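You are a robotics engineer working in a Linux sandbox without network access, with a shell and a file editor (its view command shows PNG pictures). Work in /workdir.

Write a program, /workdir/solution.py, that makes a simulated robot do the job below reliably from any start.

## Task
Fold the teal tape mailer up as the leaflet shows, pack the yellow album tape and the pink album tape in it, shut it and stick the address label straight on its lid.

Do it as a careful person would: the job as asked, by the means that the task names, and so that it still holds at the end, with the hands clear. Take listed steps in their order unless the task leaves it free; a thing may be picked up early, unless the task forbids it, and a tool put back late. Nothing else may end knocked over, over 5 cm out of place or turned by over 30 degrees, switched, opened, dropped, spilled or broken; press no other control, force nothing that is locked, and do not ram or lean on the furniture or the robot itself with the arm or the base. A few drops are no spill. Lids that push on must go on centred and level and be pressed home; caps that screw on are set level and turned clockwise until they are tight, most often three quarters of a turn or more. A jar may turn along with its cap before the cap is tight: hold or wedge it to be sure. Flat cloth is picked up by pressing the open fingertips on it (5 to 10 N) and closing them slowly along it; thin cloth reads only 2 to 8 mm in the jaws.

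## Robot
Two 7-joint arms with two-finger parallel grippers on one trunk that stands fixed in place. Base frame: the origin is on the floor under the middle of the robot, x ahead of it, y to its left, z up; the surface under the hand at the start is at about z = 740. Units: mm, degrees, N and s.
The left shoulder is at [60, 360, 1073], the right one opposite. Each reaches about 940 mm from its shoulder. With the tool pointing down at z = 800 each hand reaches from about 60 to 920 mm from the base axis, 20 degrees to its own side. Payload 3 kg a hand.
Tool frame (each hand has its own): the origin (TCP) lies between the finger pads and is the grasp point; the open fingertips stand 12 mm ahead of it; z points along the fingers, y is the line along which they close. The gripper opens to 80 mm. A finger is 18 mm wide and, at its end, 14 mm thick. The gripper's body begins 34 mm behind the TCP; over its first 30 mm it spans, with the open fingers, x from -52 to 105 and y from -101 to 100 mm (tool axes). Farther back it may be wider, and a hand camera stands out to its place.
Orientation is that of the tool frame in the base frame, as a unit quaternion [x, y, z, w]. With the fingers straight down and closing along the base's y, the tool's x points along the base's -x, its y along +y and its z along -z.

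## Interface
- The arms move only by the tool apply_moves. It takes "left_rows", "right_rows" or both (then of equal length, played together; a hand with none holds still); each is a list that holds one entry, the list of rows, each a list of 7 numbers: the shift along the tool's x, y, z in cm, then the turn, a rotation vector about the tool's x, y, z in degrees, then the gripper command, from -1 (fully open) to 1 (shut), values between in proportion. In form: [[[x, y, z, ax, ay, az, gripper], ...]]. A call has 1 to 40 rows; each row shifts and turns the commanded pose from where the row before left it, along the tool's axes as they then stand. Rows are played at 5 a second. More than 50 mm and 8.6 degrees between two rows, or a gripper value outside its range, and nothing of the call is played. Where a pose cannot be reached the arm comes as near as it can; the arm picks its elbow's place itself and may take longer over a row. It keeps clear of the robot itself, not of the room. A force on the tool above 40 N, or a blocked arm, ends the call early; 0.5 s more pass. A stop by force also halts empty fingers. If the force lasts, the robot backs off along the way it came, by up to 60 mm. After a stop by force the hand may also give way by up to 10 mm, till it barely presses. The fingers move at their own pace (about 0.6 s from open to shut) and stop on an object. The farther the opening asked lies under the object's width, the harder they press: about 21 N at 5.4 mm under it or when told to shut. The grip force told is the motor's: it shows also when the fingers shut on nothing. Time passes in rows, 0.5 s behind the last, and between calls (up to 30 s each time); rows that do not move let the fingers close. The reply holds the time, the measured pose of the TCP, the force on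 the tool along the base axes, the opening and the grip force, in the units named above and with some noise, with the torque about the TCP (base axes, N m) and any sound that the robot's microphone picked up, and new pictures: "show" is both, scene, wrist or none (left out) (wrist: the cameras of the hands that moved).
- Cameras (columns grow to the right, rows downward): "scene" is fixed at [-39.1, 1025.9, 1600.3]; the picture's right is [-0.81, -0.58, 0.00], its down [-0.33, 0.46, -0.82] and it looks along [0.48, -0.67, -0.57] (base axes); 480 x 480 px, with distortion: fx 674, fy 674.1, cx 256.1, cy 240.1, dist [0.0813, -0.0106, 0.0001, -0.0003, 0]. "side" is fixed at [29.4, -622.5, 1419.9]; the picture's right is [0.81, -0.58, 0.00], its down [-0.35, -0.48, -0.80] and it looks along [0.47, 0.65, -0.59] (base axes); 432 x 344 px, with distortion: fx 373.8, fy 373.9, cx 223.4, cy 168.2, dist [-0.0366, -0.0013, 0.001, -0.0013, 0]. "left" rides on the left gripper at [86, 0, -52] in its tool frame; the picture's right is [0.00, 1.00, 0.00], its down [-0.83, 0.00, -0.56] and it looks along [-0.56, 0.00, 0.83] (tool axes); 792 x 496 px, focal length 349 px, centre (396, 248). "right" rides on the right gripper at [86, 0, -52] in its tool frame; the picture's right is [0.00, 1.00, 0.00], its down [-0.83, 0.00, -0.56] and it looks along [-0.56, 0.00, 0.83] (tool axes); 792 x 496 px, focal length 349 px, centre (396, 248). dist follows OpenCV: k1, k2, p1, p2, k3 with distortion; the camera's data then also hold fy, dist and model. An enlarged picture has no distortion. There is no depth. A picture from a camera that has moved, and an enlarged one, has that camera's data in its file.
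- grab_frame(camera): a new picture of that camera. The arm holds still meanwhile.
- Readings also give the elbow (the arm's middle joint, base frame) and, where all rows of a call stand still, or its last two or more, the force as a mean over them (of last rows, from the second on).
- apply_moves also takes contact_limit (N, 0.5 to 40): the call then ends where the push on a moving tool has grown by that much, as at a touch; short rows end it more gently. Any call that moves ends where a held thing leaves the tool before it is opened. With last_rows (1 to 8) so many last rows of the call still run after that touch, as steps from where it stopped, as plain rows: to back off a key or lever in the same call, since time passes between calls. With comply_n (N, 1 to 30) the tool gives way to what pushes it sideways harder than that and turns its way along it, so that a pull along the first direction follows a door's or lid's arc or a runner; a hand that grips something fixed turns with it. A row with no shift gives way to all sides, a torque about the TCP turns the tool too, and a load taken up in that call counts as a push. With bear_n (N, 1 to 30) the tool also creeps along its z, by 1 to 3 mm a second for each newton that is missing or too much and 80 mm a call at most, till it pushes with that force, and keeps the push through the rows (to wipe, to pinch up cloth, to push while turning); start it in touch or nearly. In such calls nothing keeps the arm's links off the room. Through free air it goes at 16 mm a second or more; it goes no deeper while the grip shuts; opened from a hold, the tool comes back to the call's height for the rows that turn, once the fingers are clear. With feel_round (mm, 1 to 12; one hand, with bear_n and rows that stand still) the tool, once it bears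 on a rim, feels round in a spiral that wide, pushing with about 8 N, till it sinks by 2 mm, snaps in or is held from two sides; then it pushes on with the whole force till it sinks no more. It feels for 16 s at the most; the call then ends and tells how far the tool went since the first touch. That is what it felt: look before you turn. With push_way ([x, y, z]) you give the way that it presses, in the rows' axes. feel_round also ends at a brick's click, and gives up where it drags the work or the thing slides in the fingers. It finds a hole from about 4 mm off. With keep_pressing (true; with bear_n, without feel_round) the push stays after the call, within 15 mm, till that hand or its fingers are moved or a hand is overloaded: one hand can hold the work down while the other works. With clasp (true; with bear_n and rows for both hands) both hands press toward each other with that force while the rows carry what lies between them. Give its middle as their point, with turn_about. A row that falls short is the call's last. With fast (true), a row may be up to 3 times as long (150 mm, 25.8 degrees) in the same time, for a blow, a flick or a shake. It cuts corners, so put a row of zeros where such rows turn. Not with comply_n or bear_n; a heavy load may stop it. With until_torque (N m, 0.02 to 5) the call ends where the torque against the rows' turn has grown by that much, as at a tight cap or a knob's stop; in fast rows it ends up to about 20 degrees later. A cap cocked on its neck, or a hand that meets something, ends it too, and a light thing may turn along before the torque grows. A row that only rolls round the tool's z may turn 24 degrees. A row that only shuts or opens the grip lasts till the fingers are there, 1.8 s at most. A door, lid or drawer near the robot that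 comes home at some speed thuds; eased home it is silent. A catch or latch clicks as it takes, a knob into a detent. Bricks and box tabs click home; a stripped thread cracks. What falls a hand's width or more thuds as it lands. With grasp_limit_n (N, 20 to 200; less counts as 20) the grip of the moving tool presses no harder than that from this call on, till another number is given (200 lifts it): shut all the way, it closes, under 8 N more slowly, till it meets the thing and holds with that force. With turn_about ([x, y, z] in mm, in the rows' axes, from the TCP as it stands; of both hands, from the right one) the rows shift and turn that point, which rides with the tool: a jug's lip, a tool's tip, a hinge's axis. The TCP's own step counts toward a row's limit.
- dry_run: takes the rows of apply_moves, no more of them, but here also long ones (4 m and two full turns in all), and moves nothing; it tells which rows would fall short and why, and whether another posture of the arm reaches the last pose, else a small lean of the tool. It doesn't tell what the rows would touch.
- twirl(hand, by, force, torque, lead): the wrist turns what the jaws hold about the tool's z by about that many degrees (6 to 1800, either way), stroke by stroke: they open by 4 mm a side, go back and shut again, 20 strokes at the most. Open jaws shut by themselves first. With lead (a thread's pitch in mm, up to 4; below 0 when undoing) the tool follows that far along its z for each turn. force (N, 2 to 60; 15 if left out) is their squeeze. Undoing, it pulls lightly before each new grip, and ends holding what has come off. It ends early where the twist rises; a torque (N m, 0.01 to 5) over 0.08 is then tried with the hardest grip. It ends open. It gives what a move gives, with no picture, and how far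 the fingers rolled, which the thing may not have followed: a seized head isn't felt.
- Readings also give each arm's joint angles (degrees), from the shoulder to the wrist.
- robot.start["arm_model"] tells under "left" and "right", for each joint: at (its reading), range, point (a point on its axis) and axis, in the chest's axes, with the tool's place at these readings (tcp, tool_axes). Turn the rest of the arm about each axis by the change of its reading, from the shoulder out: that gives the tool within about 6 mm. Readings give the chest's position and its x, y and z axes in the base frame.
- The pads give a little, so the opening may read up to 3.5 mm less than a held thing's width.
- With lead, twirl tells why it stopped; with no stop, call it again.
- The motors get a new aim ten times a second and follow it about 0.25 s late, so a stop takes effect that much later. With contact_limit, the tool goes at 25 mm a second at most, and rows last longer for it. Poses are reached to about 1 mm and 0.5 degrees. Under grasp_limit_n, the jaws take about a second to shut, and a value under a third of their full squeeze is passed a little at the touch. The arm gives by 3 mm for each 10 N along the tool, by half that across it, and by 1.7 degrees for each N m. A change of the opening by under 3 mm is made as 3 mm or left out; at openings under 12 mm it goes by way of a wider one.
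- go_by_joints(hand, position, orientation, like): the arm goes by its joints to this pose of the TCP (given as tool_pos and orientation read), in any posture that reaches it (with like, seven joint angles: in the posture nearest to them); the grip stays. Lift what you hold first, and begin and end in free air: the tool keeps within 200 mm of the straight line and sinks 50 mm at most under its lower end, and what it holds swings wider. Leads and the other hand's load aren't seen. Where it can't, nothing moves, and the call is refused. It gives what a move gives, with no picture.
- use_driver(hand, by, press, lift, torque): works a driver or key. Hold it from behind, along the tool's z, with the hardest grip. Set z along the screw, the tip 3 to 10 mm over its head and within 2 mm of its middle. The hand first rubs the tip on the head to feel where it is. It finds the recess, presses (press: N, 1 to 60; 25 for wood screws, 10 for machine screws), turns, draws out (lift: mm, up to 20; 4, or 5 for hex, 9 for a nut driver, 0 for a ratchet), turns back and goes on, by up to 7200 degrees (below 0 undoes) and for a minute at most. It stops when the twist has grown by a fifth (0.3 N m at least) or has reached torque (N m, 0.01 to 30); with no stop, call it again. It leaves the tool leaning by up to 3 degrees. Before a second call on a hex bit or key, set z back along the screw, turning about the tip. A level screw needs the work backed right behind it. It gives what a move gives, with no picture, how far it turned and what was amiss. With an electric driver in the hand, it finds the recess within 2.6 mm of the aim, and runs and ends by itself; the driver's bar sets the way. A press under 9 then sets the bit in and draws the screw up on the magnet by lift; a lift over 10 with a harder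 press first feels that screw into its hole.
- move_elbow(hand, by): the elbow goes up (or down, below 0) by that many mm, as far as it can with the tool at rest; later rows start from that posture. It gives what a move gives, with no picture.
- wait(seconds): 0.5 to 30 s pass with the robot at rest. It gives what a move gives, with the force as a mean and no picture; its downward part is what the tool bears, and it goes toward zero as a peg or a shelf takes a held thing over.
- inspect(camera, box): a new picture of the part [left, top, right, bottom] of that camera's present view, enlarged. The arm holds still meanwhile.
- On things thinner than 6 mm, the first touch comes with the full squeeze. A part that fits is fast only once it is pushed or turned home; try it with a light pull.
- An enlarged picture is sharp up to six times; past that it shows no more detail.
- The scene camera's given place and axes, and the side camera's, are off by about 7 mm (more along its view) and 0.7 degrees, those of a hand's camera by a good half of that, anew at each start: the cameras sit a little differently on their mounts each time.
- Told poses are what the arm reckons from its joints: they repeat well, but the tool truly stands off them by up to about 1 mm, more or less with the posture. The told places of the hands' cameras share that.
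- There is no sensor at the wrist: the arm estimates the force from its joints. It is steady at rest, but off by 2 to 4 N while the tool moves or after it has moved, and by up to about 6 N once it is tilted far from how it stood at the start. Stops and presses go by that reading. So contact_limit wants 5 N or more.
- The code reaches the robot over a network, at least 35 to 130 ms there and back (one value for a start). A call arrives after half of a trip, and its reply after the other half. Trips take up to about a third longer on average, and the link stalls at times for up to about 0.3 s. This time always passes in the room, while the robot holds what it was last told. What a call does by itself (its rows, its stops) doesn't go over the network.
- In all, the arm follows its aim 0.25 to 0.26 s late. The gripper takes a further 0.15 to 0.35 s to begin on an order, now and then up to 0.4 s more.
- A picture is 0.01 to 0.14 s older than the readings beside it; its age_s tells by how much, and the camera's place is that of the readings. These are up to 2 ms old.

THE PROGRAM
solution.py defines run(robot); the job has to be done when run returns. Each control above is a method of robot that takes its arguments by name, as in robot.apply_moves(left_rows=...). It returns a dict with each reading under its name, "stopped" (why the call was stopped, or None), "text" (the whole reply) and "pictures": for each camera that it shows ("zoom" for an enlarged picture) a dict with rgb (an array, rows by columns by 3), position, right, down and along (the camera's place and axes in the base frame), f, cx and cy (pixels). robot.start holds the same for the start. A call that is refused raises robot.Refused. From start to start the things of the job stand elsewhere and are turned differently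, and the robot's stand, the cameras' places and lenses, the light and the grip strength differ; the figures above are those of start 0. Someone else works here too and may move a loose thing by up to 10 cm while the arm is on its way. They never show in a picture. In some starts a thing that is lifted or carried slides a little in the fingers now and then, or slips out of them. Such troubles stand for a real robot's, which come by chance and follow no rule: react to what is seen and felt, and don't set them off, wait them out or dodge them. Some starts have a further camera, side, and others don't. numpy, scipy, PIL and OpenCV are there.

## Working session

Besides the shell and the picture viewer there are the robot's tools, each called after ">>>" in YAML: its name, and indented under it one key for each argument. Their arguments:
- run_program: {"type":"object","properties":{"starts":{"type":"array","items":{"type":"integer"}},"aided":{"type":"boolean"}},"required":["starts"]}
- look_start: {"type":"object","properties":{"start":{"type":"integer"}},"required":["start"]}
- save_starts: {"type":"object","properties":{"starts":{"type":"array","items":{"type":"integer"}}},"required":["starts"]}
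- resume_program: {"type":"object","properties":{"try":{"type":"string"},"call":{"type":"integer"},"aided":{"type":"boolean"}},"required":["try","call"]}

Start 0 reads:
clock: 0.0
left_tool_pos: [597.1, 187.9, 1047.7]
left_orientation: [0.0, 1.0, 0.0, 0.0]
left_force: [0.0, 0.0, 0.0]
left_moment: [0.0, 0.0, 0.0]
left_width: 79.9
left_grip_force: 0.1
left_joint angles: [11.9, 4.1, 6.0, 117.0, -0.5, 58.9, 18.1]
left_elbow: [160.0, 329.9, 1382.1]
right_tool_pos: [440.8, -266.8, 1053.8]
right_orientation: [-0.001, 1.0, 0.0, 0.0]
right_force: [0.0, 0.0, 0.0]
right_moment: [0.0, 0.0, 0.0]
right_width: 79.9
right_grip_force: 0.0
right_joint angles: [7.4, -26.4, 6.0, 148.0, 3.1, 58.3, 11.1]
right_elbow: [-8.1, -359.9, 1392.8]
chest position: [0.0, -0.1, 1073.0]
chest axes: [[1.0, 0.0, 0.0], [0.0, 1.0, 0.0], [0.0, 0.0, 1.0]]
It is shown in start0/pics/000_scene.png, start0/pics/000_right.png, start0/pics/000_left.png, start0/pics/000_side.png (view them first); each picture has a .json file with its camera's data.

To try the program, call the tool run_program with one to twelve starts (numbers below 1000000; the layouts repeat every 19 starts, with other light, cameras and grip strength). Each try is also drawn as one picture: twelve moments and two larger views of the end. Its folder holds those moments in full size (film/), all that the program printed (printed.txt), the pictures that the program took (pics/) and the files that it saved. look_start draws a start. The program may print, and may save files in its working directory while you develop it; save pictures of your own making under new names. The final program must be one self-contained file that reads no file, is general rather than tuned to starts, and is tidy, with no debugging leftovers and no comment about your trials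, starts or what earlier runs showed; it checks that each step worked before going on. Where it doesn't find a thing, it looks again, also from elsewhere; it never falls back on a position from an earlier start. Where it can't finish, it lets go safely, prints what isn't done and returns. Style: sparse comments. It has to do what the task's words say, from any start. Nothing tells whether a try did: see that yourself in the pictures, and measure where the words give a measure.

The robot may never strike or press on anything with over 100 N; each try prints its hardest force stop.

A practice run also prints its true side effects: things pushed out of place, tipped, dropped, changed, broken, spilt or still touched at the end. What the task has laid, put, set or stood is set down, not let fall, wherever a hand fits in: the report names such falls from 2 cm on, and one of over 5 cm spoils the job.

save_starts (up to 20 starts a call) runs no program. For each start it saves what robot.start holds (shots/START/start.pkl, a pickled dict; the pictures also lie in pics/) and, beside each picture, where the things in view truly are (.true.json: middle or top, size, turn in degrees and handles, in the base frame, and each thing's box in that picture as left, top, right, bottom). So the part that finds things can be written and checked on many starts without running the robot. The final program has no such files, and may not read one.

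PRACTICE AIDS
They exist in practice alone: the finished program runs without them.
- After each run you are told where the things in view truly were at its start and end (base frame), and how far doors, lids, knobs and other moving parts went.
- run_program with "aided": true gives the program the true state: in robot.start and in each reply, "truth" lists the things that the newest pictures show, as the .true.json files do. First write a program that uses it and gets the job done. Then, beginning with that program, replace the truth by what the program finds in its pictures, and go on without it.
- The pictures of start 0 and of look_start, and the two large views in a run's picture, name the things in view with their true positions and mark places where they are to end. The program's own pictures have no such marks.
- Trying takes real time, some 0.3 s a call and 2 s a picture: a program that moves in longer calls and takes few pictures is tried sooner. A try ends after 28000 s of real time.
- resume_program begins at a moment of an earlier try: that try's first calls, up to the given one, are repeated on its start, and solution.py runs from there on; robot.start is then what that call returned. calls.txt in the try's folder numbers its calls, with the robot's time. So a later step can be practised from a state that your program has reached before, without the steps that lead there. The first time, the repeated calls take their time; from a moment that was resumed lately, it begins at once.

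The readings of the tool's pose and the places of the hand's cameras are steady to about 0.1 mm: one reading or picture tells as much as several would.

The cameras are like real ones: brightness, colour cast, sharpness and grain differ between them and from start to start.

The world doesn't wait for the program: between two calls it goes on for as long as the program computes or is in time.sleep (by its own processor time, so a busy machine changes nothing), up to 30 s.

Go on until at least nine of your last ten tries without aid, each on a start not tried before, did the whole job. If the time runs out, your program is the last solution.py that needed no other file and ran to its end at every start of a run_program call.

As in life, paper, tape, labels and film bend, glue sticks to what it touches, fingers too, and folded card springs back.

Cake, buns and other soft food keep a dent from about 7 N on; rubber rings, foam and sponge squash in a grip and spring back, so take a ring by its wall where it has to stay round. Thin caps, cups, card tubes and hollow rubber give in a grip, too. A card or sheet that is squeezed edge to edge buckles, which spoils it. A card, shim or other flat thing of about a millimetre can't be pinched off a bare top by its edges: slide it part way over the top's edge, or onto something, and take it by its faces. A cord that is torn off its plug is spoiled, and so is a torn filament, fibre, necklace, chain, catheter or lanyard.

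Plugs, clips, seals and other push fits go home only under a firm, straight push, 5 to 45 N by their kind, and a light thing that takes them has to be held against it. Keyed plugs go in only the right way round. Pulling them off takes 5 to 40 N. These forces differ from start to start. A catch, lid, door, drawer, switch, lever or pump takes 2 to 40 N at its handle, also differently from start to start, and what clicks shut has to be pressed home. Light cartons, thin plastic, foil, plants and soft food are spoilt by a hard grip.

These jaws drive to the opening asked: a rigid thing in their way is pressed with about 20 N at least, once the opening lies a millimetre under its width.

```bash
cd /workdir; ls -laR . | head -60; cat start0/pics/*.json; nproc; free -g; python3 -c "import sys,numpy,scipy,cv2,PIL;print(sys.version,numpy.__version__,scipy.__version__,cv2.__version__,PIL.__version__)"
```

```text
.:
total 16
drwxr-xr-x  4 agent agent 4096 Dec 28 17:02 .
drwxr-xr-x 22 root  root  4096 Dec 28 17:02 ..
drwxr-xr-x  2 agent agent 4096 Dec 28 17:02 pics
drwxr-xr-x  3 agent agent 4096 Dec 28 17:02 start0

./pics:
total 8
drwxr-xr-x 2 agent agent 4096 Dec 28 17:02 .
drwxr-xr-x 4 agent agent 4096 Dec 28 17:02 ..

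./start0:
total 12
drwxr-xr-x 3 agent agent 4096 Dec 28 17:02 .
drwxr-xr-x 4 agent agent 4096 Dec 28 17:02 ..
drwxr-xr-x 2 agent agent 4096 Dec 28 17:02 pics

./start0/pics:
total 1756
drwxr-xr-x 2 agent agent   4096 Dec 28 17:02 .
drwxr-xr-x 3 agent agent   4096 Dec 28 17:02 ..
-rw-r--r-- 1 agent agent    193 Jan  1  1970 000_left.json
-rw-r--r-- 1 agent agent 548061 Jan  1  1970 000_left.png
-rw-r--r-- 1 agent agent    194 Jan  1  1970 000_right.json
-rw-r--r-- 1 agent agent 581514 Jan  1  1970 000_right.png
-rw-r--r-- 1 agent agent    277 Jan  1  1970 000_scene.json
-rw-r--r-- 1 agent agent 383748 Jan  1  1970 000_scene.png
-rw-r--r-- 1 agent agent    273 Jan  1  1970 000_side.json
-rw-r--r-- 1 agent agent 257219 Jan  1  1970 000_side.png
{"position": [510.2, 187.8, 1100.3], "right": [-0.0016, 1.0, 0.0015], "down": [0.8269, 0.0004, 0.5623], "along": [0.5623, 0.0022, -0.8269], "f": 348.7, "cx": 396.0, "cy": 248.0, "age_s": 0.023}{"position": [354.2, -266.0, 1105.8], "right": [-0.0037, 1.0, 0.0013], "down": [0.8273, 0.0023, 0.5618], "along": [0.5617, 0.0031, -0.8273], "f": 348.7, "cx": 396.0, "cy": 248.0, "age_s": 0.024}{"position": [-39.1, 1025.9, 1600.3], "right": [-0.8148, -0.5797, 0.0], "down": [-0.3297, 0.4633, -0.8226], "along": [0.4769, -0.6702, -0.5687], "f": 674.0, "cx": 256.1, "cy": 240.1, "fy": 674.1, "dist": [0.0813, -0.0106, 0.0001, -0.0003, 0], "model": "radial", "age_s": 0.052}{"position": [29.4, -622.5, 1419.9], "right": [0.8121, -0.5835, 0.0], "down": [-0.3471, -0.4831, -0.8038], "along": [0.469, 0.6528, -0.5949], "f": 373.8, "cx": 223.4, "cy": 168.2, "fy": 373.9, "dist": [-0.0366, -0.0013, 0.001, -0.0013, 0], "model": "radial", "age_s": 0.02}2
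               total        used        free      shared  buff/cache   available
Mem:               3           0           3           0           0           3
Swap:              0           0           0
3.13.15 (main, Aug  5 2026, 12:25:43) [GCC 15.3.0] 2.3.5 1.16.1 4.12.0 12.3.0
```

View /workdir/start0/pics/000_scene.png

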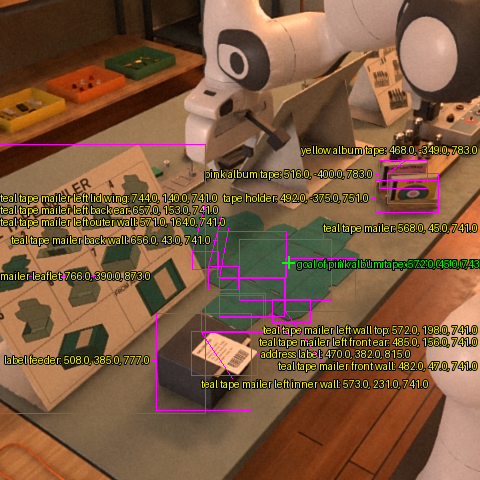

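View /workdir/start0/pics/000_left.png

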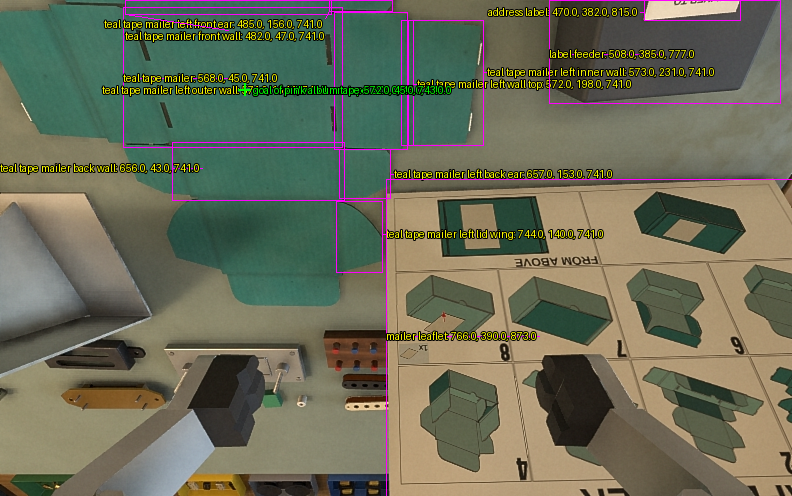

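View /workdir/start0/pics/000_right.png

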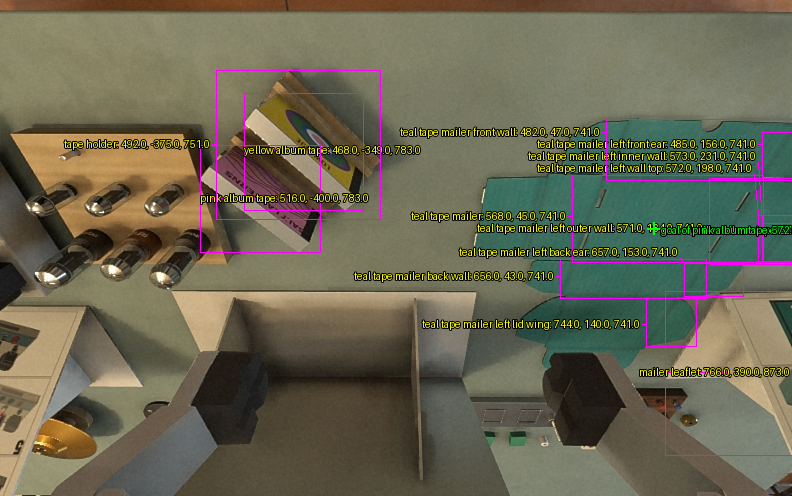

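View /workdir/start0/pics/000_side.png

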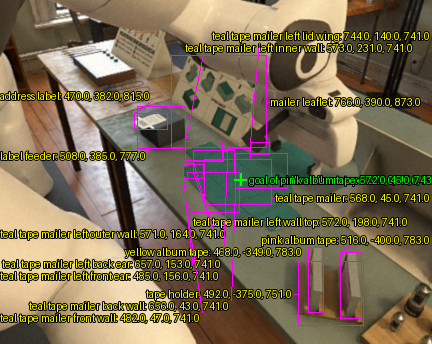

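>>> save_starts:
  starts: [0,1,2,3,4,5,6,7,8,9,10,11,12,13,14,15,16,17,18]

```text
shots/0: start.pkl, pics/000_scene.true.json, pics/000_right.true.json, pics/000_left.true.json, pics/000_side.true.json
shots/1: start.pkl, pics/000_scene.true.json, pics/000_right.true.json, pics/000_left.true.json, pics/000_side.true.json
shots/2: start.pkl, pics/000_scene.true.json, pics/000_right.true.json, pics/000_left.true.json, pics/000_side.true.json
shots/3: start.pkl, pics/000_scene.true.json, pics/000_right.true.json, pics/000_left.true.json, pics/000_side.true.json
shots/4: start.pkl, pics/000_scene.true.json, pics/000_right.true.json, pics/000_left.true.json, pics/000_side.true.json
shots/5: start.pkl, pics/000_scene.true.json, pics/000_right.true.json, pics/000_left.true.json, pics/000_side.true.json
shots/6: start.pkl, pics/000_scene.true.json, pics/000_right.true.json, pics/000_left.true.json, pics/000_side.true.json
shots/7: start.pkl, pics/000_scene.true.json, pics/000_right.true.json, pics/000_left.true.json, pics/000_side.true.json
shots/8: start.pkl, pics/000_scene.true.json, pics/000_right.true.json, pics/000_left.true.json, pics/000_side.true.json
shots/9: start.pkl, pics/000_scene.true.json, pics/000_right.true.json, pics/000_left.true.json, pics/000_side.true.json
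shots/10: start.pkl, pics/000_scene.true.json, pics/000_right.true.json, pics/000_left.true.json, pics/000_side.true.json
shots/11: start.pkl, pics/000_scene.true.json, pics/000_right.true.json, pics/000_left.true.json, pics/000_side.true.json
shots/12: start.pkl, pics/000_scene.true.json, pics/000_right.true.json, pics/000_left.true.json, pics/000_side.true.json
shots/13: start.pkl, pics/000_scene.true.json, pics/000_right.true.json, pics/000_left.true.json, pics/000_side.true.json
shots/14: start.pkl, pics/000_scene.true.json, pics/000_right.true.json, pics/000_left.true.json, pics/000_side.true.json
shots/15: start.pkl, pics/000_scene.true.json, pics/000_right.true.json, pics/000_left.true.json, pics/000_side.true.json
shots/16: start.pkl, pics/000_scene.true.json, pics/000_right.true.json, pics/000_left.true.json, pics/000_side.true.json
shots/17: start.pkl, pics/000_scene.true.json, pics/000_right.true.json, pics/000_left.true.json, pics/000_side.true.json
shots/18: start.pkl, pics/000_scene.true.json, pics/000_right.true.json, pics/000_left.true.json, pics/000_side.true.json
```

```bash
cd /workdir; ls shots/0 shots/0/pics; cat shots/0/pics/000_left.true.json; echo; python3 -c "
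import pickle
s=pickle.load(open('shots/0/start.pkl','rb'))
for k,v in s.items():
    if k=='pictures': print(k,{c:{a:(b.shape if hasattr(b,'shape') else b) for a,b in p.items()} for c,p in v.items()})
    else: print(k,v)
"
```

```text
shots/0:
pics
start.pkl

shots/0/pics:
000_left.json
000_left.png
000_left.true.json
000_right.json
000_right.png
000_right.true.json
000_scene.json
000_scene.png
000_scene.true.json
000_side.json
000_side.png
000_side.true.json
{"time_s": 0.0, "things": [{"name": "teal tape mailer", "centre": [568.0, 45.0, 741.0], "size": [176.0, 113.0, 3.0], "yaw": -91.0, "tilt": 0, "foot_top_z": [740.0, 743.0], "box": [123, 7, 342, 147]}, {"name": "yellow album tape", "centre": [468.0, -349.0, 783.0], "size": [109.0, 70.0, 17.0], "yaw": -136.0, "tilt": 90, "foot_top_z": [748.0, 818.0]}, {"name": "teal tape mailer inside", "top": [572.0, 45.0, 743.0], "size": [132.0, 86.0], "yaw": -91.0}, {"name": "pink album tape", "centre": [516.0, -400.0, 783.0], "size": [109.0, 70.0, 17.0], "yaw": -136.0, "tilt": 90, "foot_top_z": [748.0, 818.0]}, {"name": "address label", "centre": [470.0, 382.0, 815.0], "size": [60.0, 90.0, 0.0], "yaw": -85.0, "tilt": 0, "foot_top_z": [814.0, 816.0], "box": [644, 0, 740, 20]}, {"name": "teal tape mailer left wall top", "centre": [572.0, 198.0, 741.0], "moves": "turns", "axis": [1.0, -0.02, 0.0], "pivot": [572.0, 194.0, 741.0], "now": 0.0, "shut_open": [90.0, 0.0], "box": [401, 20, 413, 145]}, {"name": "teal tape mailer left outer wall", "centre": [571.0, 164.0, 741.0], "moves": "turns", "axis": [1.0, -0.02, 0.0], "pivot": [570.0, 133.0, 741.0], "now": -0.0, "shut_open": [90.0, 0.0], "box": [334, 12, 407, 149]}, {"name": "teal tape mailer left inner wall", "centre": [573.0, 231.0, 741.0], "handles": [[573.0, 253.0, 741.0]], "moves":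 "turns", "axis": [1.0, -0.02, 0.0], "pivot": [572.0, 201.0, 741.0], "now": 0.0, "shut_open": [90.0, 0.0], "box": [408, 20, 483, 145]}, {"name": "teal tape mailer left back ear", "centre": [657.0, 153.0, 741.0], "handles": [[653.0, 172.0, 741.0]], "moves": "turns", "axis": [1.0, -0.02, 0.0], "pivot": [658.0, 128.0, 741.0], "now": 0.0, "shut_open": [90.0, 0.0], "box": [339, 149, 390, 198]}, {"name": "teal tape mailer left front ear", "centre": [485.0, 156.0, 741.0], "handles": [[490.0, 176.0, 741.0]], "moves": "turns", "axis": [1.0, -0.02, 0.0], "pivot": [483.0, 132.0, 741.0], "now": -0.0, "shut_open": [90.0, 0.0], "box": [329, 0, 392, 11]}, {"name": "tape holder", "centre": [492.0, -375.0, 751.0], "size": [120.0, 125.0, 22.0], "yaw": -136.0, "tilt": 0, "foot_top_z": [740.0, 762.0]}, {"name": "teal tape mailer left lid wing", "centre": [744.0, 140.0, 741.0], "handles": [[756.0, 162.0, 741.0]], "moves": "turns", "axis": [1.0, -0.02, 0.0], "pivot": [741.0, 118.0, 741.0], "now": 0.0, "shut_open": [90.0, 0.0], "box": [336, 201, 382, 272]}, {"name": "mailer leaflet", "centre": [766.0, 390.0, 873.0], "size": [420.0, 193.0, 265.0], "yaw": -88.0, "tilt": 0, "foot_top_z": [740.0, 1005.0], "box": [386, 179, 792, 496]}, {"name": "teal tape mailer back wall", "centre": [656.0, 43.0, 741.0], "moves": "turns", "axis": [-0.02, -1.0, 0.0], "pivot": [625.0, 44.0, 741.0], "now": -0.0, "shut_open": [90.0, 0.0], "box": [172, 142, 344, 200]}, {"name": "label feeder", "centre": [508.0, 385.0, 777.0], "size": [120.0, 118.0, 75.0], "yaw": -85.0, "tilt": 0, "foot_top_z": [740.0, 815.0], "box": [549, 0, 780, 103]}, {"name": "teal tape mailer front wall", "centre": [482.0, 47.0, 741.0], "moves": "turns", "axis": [0.02, 1.0, 0.0], "pivot": [512.0, 46.0, 741.0], "now": 0.0, "shut_open": [90.0, 0.0],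 "box": [125, 0, 331, 14]}]}
stopped None
text clock: 0.0
left_tool_pos: [597.1, 187.9, 1047.7]
left_orientation: [0.0, 1.0, 0.0, 0.0]
left_force: [0.0, 0.0, 0.0]
left_moment: [0.0, 0.0, 0.0]
left_width: 79.9
left_grip_force: 0.1
left_joint angles: [11.9, 4.1, 6.0, 117.0, -0.5, 58.9, 18.1]
left_elbow: [160.0, 329.9, 1382.1]
right_tool_pos: [440.8, -266.8, 1053.8]
right_orientation: [-0.001, 1.0, 0.0, 0.0]
right_force: [0.0, 0.0, 0.0]
right_moment: [0.0, 0.0, 0.0]
right_width: 79.9
right_grip_force: 0.0
right_joint angles: [7.4, -26.4, 6.0, 148.0, 3.1, 58.3, 11.1]
right_elbow: [-8.1, -359.9, 1392.8]
chest position: [0.0, -0.1, 1073.0]
chest axes: [[1.0, 0.0, 0.0], [0.0, 1.0, 0.0], [0.0, 0.0, 1.0]]
clock 0.0
left_tool_pos [597.1, 187.9, 1047.7]
left_orientation [0.0, 1.0, 0.0, 0.0]
left_force [0.0, 0.0, 0.0]
left_moment [0.0, 0.0, 0.0]
left_width 79.9
left_grip_force 0.1
left_joint angles [11.9, 4.1, 6.0, 117.0, -0.5, 58.9, 18.1]
left_elbow [160.0, 329.9, 1382.1]
right_tool_pos [440.8, -266.8, 1053.8]
right_orientation [-0.001, 1.0, 0.0, 0.0]
right_force [0.0, 0.0, 0.0]
right_moment [0.0, 0.0, 0.0]
right_width 79.9
right_grip_force 0.0
right_joint angles [7.4, -26.4, 6.0, 148.0, 3.1, 58.3, 11.1]
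right_elbow [-8.1, -359.9, 1392.8]
chest position [0.0, -0.1, 1073.0]
chest axes [[1.0, 0.0, 0.0], [0.0, 1.0, 0.0], [0.0, 0.0, 1.0]]
pictures {'scene': {'position': (3,), 'right': (3,), 'down': (3,), 'along': (3,), 'f': 674.0, 'cx': 256.1, 'cy': 240.1, 'fy': 674.1, 'dist': (5,), 'model': 'radial', 'age_s': 0.052, 'rgb': (480, 480, 3)}, 'right': {'position': (3,), 'right': (3,), 'down': (3,), 'along': (3,), 'f': 348.7, 'cx': 396.0, 'cy': 248.0, 'age_s': 0.024, 'rgb': (496, 792, 3)}, 'left': {'position': (3,), 'right': (3,), 'down': (3,), 'along': (3,), 'f': 348.7, 'cx': 396.0, 'cy': 248.0, 'age_s': 0.023, 'rgb': (496, 792, 3)}, 'side': {'position': (3,), 'right': (3,), 'down': (3,), 'along': (3,), 'f': 373.8, 'cx': 223.4, 'cy': 168.2, 'fy': 373.9, 'dist': (5,), 'model': 'radial', 'age_s': 0.02, 'rgb': (344, 432, 3)}}
arm_model {'left': {'at': [11.86, 4.08, 6.02, 117.05, -0.49, 58.89, 18.12], 'range': [[-164.0, 164.0], [-99.0, 99.0], [-164.0, 164.0], [6.0, 174.0], [-164.0, 164.0], [-33.0, 179.0], [-209.0, 119.0]], 'point': [[60.0, 360.0, 0.0], [60.0, 360.0, 0.0], [82.0, 355.4, 315.2], [160.3, 330.1, 309.4], [513.5, 215.2, 181.6], [513.5, 215.2, 181.6], [597.2, 187.8, 74.6]], 'axis': [[0.0, 0.0, -1.0], [0.2055, 0.9786, 0.0], [-0.0696, 0.0146, -0.9975], [0.3068, 0.9517, -0.0075], [-0.8137, 0.2664, 0.5166], [0.311, 0.9504, -0.0002], [0.0, 0.0002, 1.0]], 'slides': [False, False, False, False, False, False, False], 'tcp': [597.2, 187.8, -25.4], 'tool_axes': [[-1.0, -0.0001, 0.0], [-0.0001, 1.0, -0.0002], [0.0, -0.0002, -1.0]]}, 'right': {'at': [7.43, -26.39, 6.01, 148.01, 3.14, 58.34, 11.07], 'range': [[-164.0, 164.0], [-99.0, 99.0], [-164.0, 164.0], [6.0, 174.0], [-164.0, 164.0], [-33.0, 179.0], [-209.0, 119.0]], 'point': [[60.0, -360.0, 0.0], [60.0, -360.0, 0.0], [-79.3, -378.2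, 283.1], [-7.5, -360.1, 319.5], [354.6, -284.0, 187.8], [354.6, -284.0, 187.8], [440.8, -266.9, 80.8]], 'axis': [[0.0, 0.0, 1.0], [-0.1294, 0.9916, 0.0], [-0.4408, -0.0575, 0.8958], [-0.2217, 0.974, -0.0466], [0.8347, 0.1648, -0.5255], [-0.1938, 0.9811, 0.0], [-0.0006, -0.0001, -1.0]], 'slides': [False, False, False, False, False, False, False], 'tcp': [440.8, -267.0, -19.2], 'tool_axes': [[-1.0, -0.0019, 0.0006], [-0.0019, 1.0, -0.0001], [-0.0006, -0.0001, -1.0]]}}
```

```bash
cd /workdir; python3 -c "
import pickle,json,glob
for i in range(19):
    s=pickle.load(open(f'shots/{i}/start.pkl','rb'))
    T={}
    for f in glob.glob(f'shots/{i}/pics/*.true.json'):
        for t in json.load(open(f))['things']: T[t['name']]=t
    print('---',i,list(s['pictures']), s['left_tool_pos'], s['right_tool_pos'], s['chest position'], s['arm_model']['left']['point'][0])
    for n,t in T.items():
        if 'size' in t: print('   ',n,t.get('centre',t.get('top')),t['size'],t['yaw'],t.get('foot_top_z'))
"
```

```text
--- 0 ['scene', 'right', 'left', 'side'] [597.1, 187.9, 1047.7] [440.8, -266.8, 1053.8] [0.0, -0.1, 1073.0] [60.0, 360.0, 0.0]
    teal tape mailer [568.0, 45.0, 741.0] [176.0, 113.0, 3.0] -91.0 [740.0, 743.0]
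    yellow album tape [468.0, -349.0, 783.0] [109.0, 70.0, 17.0] -136.0 [748.0, 818.0]
    teal tape mailer inside [572.0, 45.0, 743.0] [132.0, 86.0] -91.0 None
    pink album tape [516.0, -400.0, 783.0] [109.0, 70.0, 17.0] -136.0 [748.0, 818.0]
    address label [470.0, 382.0, 815.0] [60.0, 90.0, 0.0] -85.0 [814.0, 816.0]
    tape holder [492.0, -375.0, 751.0] [120.0, 125.0, 22.0] -136.0 [740.0, 762.0]
    mailer leaflet [766.0, 390.0, 873.0] [420.0, 193.0, 265.0] -88.0 [740.0, 1005.0]
    label feeder [508.0, 385.0, 777.0] [120.0, 118.0, 75.0] -85.0 [740.0, 815.0]
--- 1 ['scene', 'right', 'left', 'side'] [534.2, 308.8, 1062.4] [600.9, -251.5, 1045.1] [-0.1, 0.0, 1072.9] [60.0, 360.0, 0.0]
    teal tape mailer [542.0, 109.0, 741.0] [176.0, 113.0, 3.0] -102.0 [740.0, 743.0]
    yellow album tape [508.0, -342.0, 783.0] [109.0, 70.0, 17.0] -42.0 [748.0, 818.0]
    teal tape mailer inside [546.0, 108.0, 743.0] [132.0, 86.0] -102.0 None
    pink album tape [555.0, -289.0, 783.0] [109.0, 70.0, 17.0] -42.0 [748.0, 818.0]
    address label [562.0, 399.0, 815.0] [60.0, 90.0, 0.0] -76.0 [814.0, 816.0]
    pickup leaflet [776.0, -320.0, 873.0] [420.0, 193.0, 265.0] 90.0 [740.0, 1005.0]
    label feeder [599.0, 407.0, 777.0] [120.0, 118.0, 75.0] -76.0 [740.0, 815.0]
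    tape holder [531.0, -316.0, 751.0] [120.0, 125.0, 22.0] -42.0 [740.0, 762.0]
    power tube [585.0, -457.0, 794.0] [33.0, 33.0, 88.0] -90.0 [749.0, 838.0]
    preamp tube [520.0, -457.0, 780.0] [22.0, 22.0, 55.0] -90.0 [753.0, 808.0]
--- 2 ['scene', 'right', 'left', 'side'] [533.2, 85.6, 979.9] [524.5, -331.7, 1005.9] [0.1, 0.1, 1073.0] [60.0, 360.0, 0.0]
    teal tape mailer [467.0, -25.0, 741.0] [176.0, 113.0, 3.0] -100.0 [740.0, 743.0]
    yellow album tape [525.0, -407.0, 783.0] [109.0, 70.0, 17.0] 100.0 [748.0, 818.0]
    teal tape mailer inside [471.0, -25.0, 743.0] [132.0, 86.0] -100.0 None
    pink album tape [456.0, -419.0, 783.0] [109.0, 70.0, 17.0] 100.0 [748.0, 818.0]
    address label [462.0, 330.0, 815.0] [60.0, 90.0, 0.0] -60.0 [814.0, 816.0]
    tape holder [490.0, -413.0, 751.0] [120.0, 125.0, 22.0] 100.0 [740.0, 762.0]
    pickup leaflet [726.0, -420.0, 873.0] [420.0, 193.0, 265.0] 90.0 [740.0, 1005.0]
--- 3 ['scene', 'right', 'left', 'side'] [580.4, 175.9, 1069.4] [564.8, -343.6, 1078.1] [-0.1, -0.1, 1073.2] [60.0, 360.0, 0.0]
    teal tape mailer [420.0, -22.0, 741.0] [176.0, 113.0, 3.0] -91.0 [740.0, 743.0]
    yellow album tape [397.0, -316.0, 783.0] [109.0, 70.0, 17.0] -99.0 [748.0, 818.0]
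    teal tape mailer inside [424.0, -22.0, 743.0] [132.0, 86.0] -91.0 None
    pink album tape [466.0, -327.0, 783.0] [109.0, 70.0, 17.0] -99.0 [748.0, 818.0]
    address label [374.0, 387.0, 815.0] [60.0, 90.0, 0.0] -125.0 [814.0, 816.0]
    pickup leaflet [676.0, -370.0, 873.0] [420.0, 193.0, 265.0] 90.0 [740.0, 1005.0]
    mailer leaflet [650.0, 381.0, 873.0] [420.0, 193.0, 265.0] -89.0 [740.0, 1005.0]
    power tube [485.0, -507.0, 794.0] [33.0, 33.0, 88.0] -90.0 [749.0, 838.0]
    tape holder [431.0, -321.0, 751.0] [120.0, 125.0, 22.0] -99.0 [740.0, 762.0]
    preamp tube [420.0, -507.0, 780.0] [22.0, 22.0, 55.0] -90.0 [753.0, 808.0]
    rectifier tube [485.0, -565.0, 788.0] [33.0, 33.0, 76.0] -90.0 [749.0, 826.0]
--- 4 ['scene', 'right', 'left', 'side'] [615.5, 153.4, 1035.9] [460.7, -403.1, 981.6] [0.1, -0.0, 1073.0] [60.0, 360.0, 0.0]
    teal tape mailer [496.0, -76.0, 741.0] [176.0, 113.0, 3.0] -85.0 [740.0, 743.0]
    yellow album tape [464.0, -345.0, 783.0] [109.0, 70.0, 17.0] 172.0 [748.0, 818.0]
    teal tape mailer inside [500.0, -75.0, 743.0] [132.0, 86.0] -85.0 None
    pink album tape [454.0, -415.0, 783.0] [109.0, 70.0, 17.0] 172.0 [748.0, 818.0]
    address label [415.0, 279.0, 815.0] [60.0, 90.0, 0.0] -87.0 [814.0, 816.0]
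    tape holder [459.0, -380.0, 751.0] [120.0, 125.0, 22.0] 172.0 [740.0, 762.0]
    preamp tube [470.0, -615.0, 780.0] [22.0, 22.0, 55.0] -90.0 [753.0, 808.0]
    power tube [535.0, -557.0, 794.0] [33.0, 33.0, 88.0] -90.0 [749.0, 838.0]
    mailer leaflet [713.0, 335.0, 873.0] [420.0, 193.0, 265.0] -86.0 [740.0, 1005.0]
    rectifier tube [535.0, -615.0, 788.0] [33.0, 33.0, 76.0] -90.0 [749.0, 826.0]
    tube block [490.0, -615.0, 750.0] [170.0, 160.0, 20.0] -90.0 [740.0, 760.0]
    pickup leaflet [726.0, -420.0, 873.0] [420.0, 193.0, 265.0] 90.0 [740.0, 1005.0]
--- 5 ['scene', 'right', 'left', 'side'] [494.4, 246.8, 1028.8] [551.9, -250.4, 1004.4] [-0.1, -0.1, 1073.0] [60.0, 360.0, 0.0]
    teal tape mailer [368.0, 63.0, 741.0] [176.0, 113.0, 3.0] -91.0 [740.0, 743.0]
    yellow album tape [434.0, -268.0, 783.0] [109.0, 70.0, 17.0] 147.0 [748.0, 818.0]
    teal tape mailer inside [372.0, 63.0, 743.0] [132.0, 86.0] -91.0 None
    pink album tape [395.0, -326.0, 783.0] [109.0, 70.0, 17.0] 147.0 [748.0, 818.0]
    address label [355.0, 348.0, 815.0] [60.0, 90.0, 0.0] -74.0 [814.0, 816.0]
    pickup leaflet [676.0, -320.0, 873.0] [420.0, 193.0, 265.0] 90.0 [740.0, 1005.0]
    label feeder [392.0, 358.0, 777.0] [120.0, 118.0, 75.0] -74.0 [740.0, 815.0]
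    tape holder [415.0, -297.0, 751.0] [120.0, 125.0, 22.0] 147.0 [740.0, 762.0]
    power tube [485.0, -457.0, 794.0] [33.0, 33.0, 88.0] -90.0 [749.0, 838.0]
    mailer leaflet [633.0, 435.0, 873.0] [420.0, 193.0, 265.0] -90.0 [740.0, 1005.0]
    preamp tube [420.0, -457.0, 780.0] [22.0, 22.0, 55.0] -90.0 [753.0, 808.0]
--- 6 ['scene', 'right', 'left', 'side'] [637.3, 276.4, 1058.4] [522.3, -271.4, 991.3] [0.1, -0.1, 1073.1] [60.0, 360.0, 0.0]
    teal tape mailer [533.0, 39.0, 741.0] [176.0, 113.0, 3.0] -119.0 [740.0, 743.0]
    yellow album tape [592.0, -276.0, 783.0] [109.0, 70.0, 17.0] 160.0 [748.0, 818.0]
    teal tape mailer inside [536.0, 37.0, 743.0] [132.0, 86.0] -119.0 None
    pink album tape [568.0, -341.0, 783.0] [109.0, 70.0, 17.0] 160.0 [748.0, 818.0]
    address label [482.0, 345.0, 815.0] [60.0, 90.0, 0.0] -93.0 [814.0, 816.0]
    tape holder [580.0, -308.0, 751.0] [120.0, 125.0, 22.0] 160.0 [740.0, 762.0]
    mailer leaflet [789.0, 365.0, 873.0] [420.0, 193.0, 265.0] -90.0 [740.0, 1005.0]
    label feeder [520.0, 343.0, 777.0] [120.0, 118.0, 75.0] -93.0 [740.0, 815.0]
    power tube [585.0, -507.0, 794.0] [33.0, 33.0, 88.0] -90.0 [749.0, 838.0]
    preamp tube [520.0, -507.0, 780.0] [22.0, 22.0, 55.0] -90.0 [753.0, 808.0]
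--- 7 ['scene', 'right', 'left', 'side'] [547.3, 111.6, 1047.6] [549.0, -416.7, 1059.1] [0.0, -0.1, 1072.8] [60.0, 360.0, 0.0]
    teal tape mailer [540.0, -81.0, 741.0] [176.0, 113.0, 3.0] -89.0 [740.0, 743.0]
    yellow album tape [592.0, -388.0, 783.0] [109.0, 70.0, 17.0] 167.0 [748.0, 818.0]
    teal tape mailer inside [544.0, -81.0, 743.0] [132.0, 86.0] -89.0 None
    pink album tape [576.0, -456.0, 783.0] [109.0, 70.0, 17.0] 167.0 [748.0, 818.0]
    address label [498.0, 280.0, 815.0] [60.0, 90.0, 0.0] -104.0 [814.0, 816.0]
    label feeder [535.0, 271.0, 777.0] [120.0, 118.0, 75.0] -104.0 [740.0, 815.0]
    tape holder [584.0, -422.0, 751.0] [120.0, 125.0, 22.0] 167.0 [740.0, 762.0]
    preamp tube [570.0, -607.0, 780.0] [22.0, 22.0, 55.0] -90.0 [753.0, 808.0]
    power tube [635.0, -607.0, 794.0] [33.0, 33.0, 88.0] -90.0 [749.0, 838.0]
--- 8 ['scene', 'right', 'left', 'side'] [583.3, 209.9, 1061.6] [524.7, -343.8, 979.1] [-0.2, 0.2, 1073.0] [60.0, 360.0, 0.0]
    teal tape mailer [416.0, -14.0, 741.0] [176.0, 113.0, 3.0] -74.0 [740.0, 743.0]
    yellow album tape [494.0, -341.0, 783.0] [109.0, 70.0, 17.0] 144.0 [748.0, 818.0]
    teal tape mailer inside [420.0, -12.0, 743.0] [132.0, 86.0] -74.0 None
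    pink album tape [452.0, -398.0, 783.0] [109.0, 70.0, 17.0] 144.0 [748.0, 818.0]
    address label [394.0, 393.0, 815.0] [60.0, 90.0, 0.0] -93.0 [814.0, 816.0]
    tape holder [473.0, -369.0, 751.0] [120.0, 125.0, 22.0] 144.0 [740.0, 762.0]
    power tube [535.0, -507.0, 794.0] [33.0, 33.0, 88.0] -90.0 [749.0, 838.0]
    preamp tube [470.0, -565.0, 780.0] [22.0, 22.0, 55.0] -90.0 [753.0, 808.0]
    pickup leaflet [726.0, -370.0, 873.0] [420.0, 193.0, 265.0] 90.0 [740.0, 1005.0]
    rectifier tube [535.0, -565.0, 788.0] [33.0, 33.0, 76.0] -90.0 [749.0, 826.0]
    mailer leaflet [695.0, 379.0, 873.0] [420.0, 193.0, 265.0] -95.0 [740.0, 1005.0]
    tube block [490.0, -565.0, 750.0] [170.0, 160.0, 20.0] -90.0 [740.0, 760.0]
--- 9 ['scene', 'right', 'left', 'side'] [625.0, 112.9, 1043.1] [580.5, -337.4, 1064.9] [-0.1, 0.0, 1073.0] [60.0, 360.0, 0.0]
    teal tape mailer [352.0, -17.0, 741.0] [176.0, 113.0, 3.0] -101.0 [740.0, 743.0]
    yellow album tape [461.0, -409.0, 783.0] [109.0, 70.0, 17.0] 2.0 [748.0, 818.0]
    teal tape mailer inside [355.0, -18.0, 743.0] [132.0, 86.0] -101.0 None
    pink album tape [458.0, -339.0, 783.0] [109.0, 70.0, 17.0] 2.0 [748.0, 818.0]
    address label [395.0, 273.0, 815.0] [60.0, 90.0, 0.0] -90.0 [814.0, 816.0]
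    pickup leaflet [676.0, -420.0, 873.0] [420.0, 193.0, 265.0] 90.0 [740.0, 1005.0]
    mailer leaflet [635.0, 331.0, 873.0] [420.0, 193.0, 265.0] -84.0 [740.0, 1005.0]
    blue pole magnet [815.0, 159.0, 759.0] [10.0, 10.0, 19.0] 90.0 [750.0, 769.0]
    tape holder [460.0, -374.0, 751.0] [120.0, 125.0, 22.0] 2.0 [740.0, 762.0]
    red pole magnet [815.0, 51.0, 759.0] [10.0, 10.0, 19.0] 90.0 [750.0, 769.0]
--- 10 ['scene', 'right', 'left', 'side'] [543.1, 168.1, 1072.6] [507.9, -331.9, 985.4] [-0.2, -0.1, 1073.1] [60.0, 360.0, 0.0]
    teal tape mailer [535.0, -75.0, 741.0] [176.0, 113.0, 3.0] -73.0 [740.0, 743.0]
    yellow album tape [633.0, -379.0, 783.0] [109.0, 70.0, 17.0] 94.0 [748.0, 818.0]
    teal tape mailer inside [539.0, -74.0, 743.0] [132.0, 86.0] -73.0 None
    pink album tape [563.0, -385.0, 783.0] [109.0, 70.0, 17.0] 94.0 [748.0, 818.0]
    address label [546.0, 353.0, 815.0] [60.0, 90.0, 0.0] -122.0 [814.0, 816.0]
    tape holder [598.0, -382.0, 751.0] [120.0, 125.0, 22.0] 94.0 [740.0, 762.0]
    preamp tube [570.0, -557.0, 780.0] [22.0, 22.0, 55.0] -90.0 [753.0, 808.0]
    power tube [635.0, -557.0, 794.0] [33.0, 33.0, 88.0] -90.0 [749.0, 838.0]
    label feeder [578.0, 333.0, 777.0] [120.0, 118.0, 75.0] -122.0 [740.0, 815.0]
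--- 11 ['scene', 'right', 'left', 'side'] [536.8, 183.6, 998.7] [492.1, -190.5, 996.0] [0.0, 0.2, 1073.0] [60.0, 360.0, 0.0]
    teal tape mailer [433.0, 53.0, 741.0] [176.0, 113.0, 3.0] -90.0 [740.0, 743.0]
    yellow album tape [542.0, -268.0, 783.0] [109.0, 70.0, 17.0] 139.0 [748.0, 818.0]
    teal tape mailer inside [437.0, 53.0, 743.0] [132.0, 86.0] -90.0 None
    pink album tape [496.0, -321.0, 783.0] [109.0, 70.0, 17.0] 139.0 [748.0, 818.0]
    address label [489.0, 433.0, 815.0] [60.0, 90.0, 0.0] -112.0 [814.0, 816.0]
    tape holder [519.0, -294.0, 751.0] [120.0, 125.0, 22.0] 139.0 [740.0, 762.0]
--- 12 ['scene', 'right', 'left', 'side'] [456.2, 279.4, 988.2] [522.3, -126.5, 1050.4] [0.0, 0.1, 1073.0] [60.0, 360.0, 0.0]
    teal tape mailer [551.0, 123.0, 741.0] [176.0, 113.0, 3.0] -100.0 [740.0, 743.0]
    yellow album tape [571.0, -224.0, 783.0] [109.0, 70.0, 17.0] -109.0 [748.0, 818.0]
    teal tape mailer inside [554.0, 123.0, 743.0] [132.0, 86.0] -100.0 None
    pink album tape [637.0, -247.0, 783.0] [109.0, 70.0, 17.0] -109.0 [748.0, 818.0]
    address label [545.0, 454.0, 815.0] [60.0, 90.0, 0.0] -82.0 [814.0, 816.0]
    label feeder [583.0, 459.0, 777.0] [120.0, 118.0, 75.0] -82.0 [740.0, 815.0]
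    tape holder [604.0, -236.0, 751.0] [120.0, 125.0, 22.0] -109.0 [740.0, 762.0]
--- 13 ['scene', 'right', 'left', 'side'] [657.2, 143.8, 1050.2] [457.7, -264.4, 1024.6] [0.0, 0.1, 1073.0] [60.0, 360.0, 0.0]
    teal tape mailer [436.0, 10.0, 741.0] [176.0, 113.0, 3.0] -91.0 [740.0, 743.0]
    yellow album tape [579.0, -417.0, 783.0] [109.0, 70.0, 17.0] 18.0 [748.0, 818.0]
    teal tape mailer inside [440.0, 10.0, 743.0] [132.0, 86.0] -91.0 None
    pink album tape [557.0, -350.0, 783.0] [109.0, 70.0, 17.0] 18.0 [748.0, 818.0]
    address label [460.0, 348.0, 815.0] [60.0, 90.0, 0.0] -95.0 [814.0, 816.0]
    tape holder [568.0, -384.0, 751.0] [120.0, 125.0, 22.0] 18.0 [740.0, 762.0]
    mailer leaflet [759.0, 382.0, 873.0] [420.0, 193.0, 265.0] -83.0 [740.0, 1005.0]
--- 14 ['scene', 'right', 'left', 'side'] [554.3, -21.8, 1040.5] [530.0, -453.3, 1062.0] [-0.0, -0.2, 1073.1] [60.0, 360.0, 0.0]
    teal tape mailer [408.0, -47.0, 741.0] [176.0, 113.0, 3.0] -116.0 [740.0, 743.0]
    yellow album tape [348.0, -454.0, 783.0] [109.0, 70.0, 17.0] -178.0 [748.0, 818.0]
    teal tape mailer inside [411.0, -49.0, 743.0] [132.0, 86.0] -116.0 None
    pink album tape [351.0, -524.0, 783.0] [109.0, 70.0, 17.0] -178.0 [748.0, 818.0]
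    address label [405.0, 247.0, 815.0] [60.0, 90.0, 0.0] -102.0 [814.0, 816.0]
    pickup leaflet [676.0, -470.0, 873.0] [420.0, 193.0, 265.0] 90.0 [740.0, 1005.0]
    power tube [485.0, -607.0, 794.0] [33.0, 33.0, 88.0] -90.0 [749.0, 838.0]
    preamp tube [420.0, -607.0, 780.0] [22.0, 22.0, 55.0] -90.0 [753.0, 808.0]
--- 15 ['scene', 'right', 'left', 'side'] [574.8, 30.2, 1041.6] [522.9, -463.2, 1072.9] [-0.1, -0.1, 1073.0] [60.0, 360.0, 0.0]
    teal tape mailer [386.0, -57.0, 741.0] [176.0, 113.0, 3.0] -97.0 [740.0, 743.0]
    yellow album tape [417.0, -445.0, 783.0] [109.0, 70.0, 17.0] 135.0 [748.0, 818.0]
    teal tape mailer inside [390.0, -57.0, 743.0] [132.0, 86.0] -97.0 None
    pink album tape [367.0, -494.0, 783.0] [109.0, 70.0, 17.0] 135.0 [748.0, 818.0]
    address label [274.0, 281.0, 815.0] [60.0, 90.0, 0.0] -69.0 [814.0, 816.0]
    pickup leaflet [626.0, -470.0, 873.0] [420.0, 193.0, 265.0] 90.0 [740.0, 1005.0]
    power tube [435.0, -607.0, 794.0] [33.0, 33.0, 88.0] -90.0 [749.0, 838.0]
    mailer leaflet [595.0, 274.0, 873.0] [420.0, 193.0, 265.0] -88.0 [740.0, 1005.0]
    blue pole magnet [765.0, 55.0, 759.0] [10.0, 10.0, 19.0] 90.0 [750.0, 769.0]
    red pole magnet [765.0, 1.0, 759.0] [10.0, 10.0, 19.0] 90.0 [750.0, 769.0]
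--- 16 ['scene', 'right', 'left', 'side'] [473.8, 197.1, 989.0] [516.7, -178.4, 1042.5] [0.1, 0.1, 1072.9] [60.0, 360.0, 0.0]
    teal tape mailer [447.0, 59.0, 741.0] [176.0, 113.0, 3.0] -82.0 [740.0, 743.0]
    yellow album tape [433.0, -266.0, 783.0] [109.0, 70.0, 17.0] 82.0 [748.0, 818.0]
    teal tape mailer inside [451.0, 59.0, 743.0] [132.0, 86.0] -82.0 None
    pink album tape [364.0, -256.0, 783.0] [109.0, 70.0, 17.0] 82.0 [748.0, 818.0]
    address label [343.0, 410.0, 815.0] [60.0, 90.0, 0.0] -93.0 [814.0, 816.0]
    label feeder [380.0, 408.0, 777.0] [120.0, 118.0, 75.0] -93.0 [740.0, 815.0]
--- 17 ['scene', 'right', 'left', 'side'] [486.5, 166.4, 1009.1] [528.2, -261.5, 1038.3] [-0.1, 0.1, 1072.9] [60.0, 360.0, 0.0]
    teal tape mailer [496.0, 36.0, 741.0] [176.0, 113.0, 3.0] -82.0 [740.0, 743.0]
    yellow album tape [452.0, -258.0, 783.0] [109.0, 70.0, 17.0] -153.0 [748.0, 818.0]
    teal tape mailer inside [500.0, 36.0, 743.0] [132.0, 86.0] -82.0 None
    pink album tape [484.0, -320.0, 783.0] [109.0, 70.0, 17.0] -153.0 [748.0, 818.0]
    address label [428.0, 400.0, 815.0] [60.0, 90.0, 0.0] -96.0 [814.0, 816.0]
    tape holder [468.0, -289.0, 751.0] [120.0, 125.0, 22.0] -153.0 [740.0, 762.0]
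    pickup leaflet [726.0, -320.0, 873.0] [420.0, 193.0, 265.0] 90.0 [740.0, 1005.0]
    power tube [535.0, -457.0, 794.0] [33.0, 33.0, 88.0] -90.0 [749.0, 838.0]
--- 18 ['scene', 'right', 'left', 'side'] [642.0, 202.3, 1051.3] [489.9, -293.2, 992.6] [0.2, 0.0, 1073.0] [60.0, 360.0, 0.0]
    teal tape mailer [437.0, -33.0, 741.0] [176.0, 113.0, 3.0] -88.0 [740.0, 743.0]
    yellow album tape [592.0, -350.0, 783.0] [109.0, 70.0, 17.0] 69.0 [748.0, 818.0]
    teal tape mailer inside [441.0, -33.0, 743.0] [132.0, 86.0] -88.0 None
    pink album tape [527.0, -325.0, 783.0] [109.0, 70.0, 17.0] 69.0 [748.0, 818.0]
    address label [462.0, 344.0, 815.0] [60.0, 90.0, 0.0] -112.0 [814.0, 816.0]
    tape holder [560.0, -337.0, 751.0] [120.0, 125.0, 22.0] 69.0 [740.0, 762.0]
    preamp tube [520.0, -507.0, 780.0] [22.0, 22.0, 55.0] -90.0 [753.0, 808.0]
    power tube [585.0, -507.0, 794.0] [33.0, 33.0, 88.0] -90.0 [749.0, 838.0]
    mailer leaflet [784.0, 392.0, 873.0] [420.0, 193.0, 265.0] -89.0 [740.0, 1005.0]
    label feeder [497.0, 329.0, 777.0] [120.0, 118.0, 75.0] -112.0 [740.0, 815.0]
```

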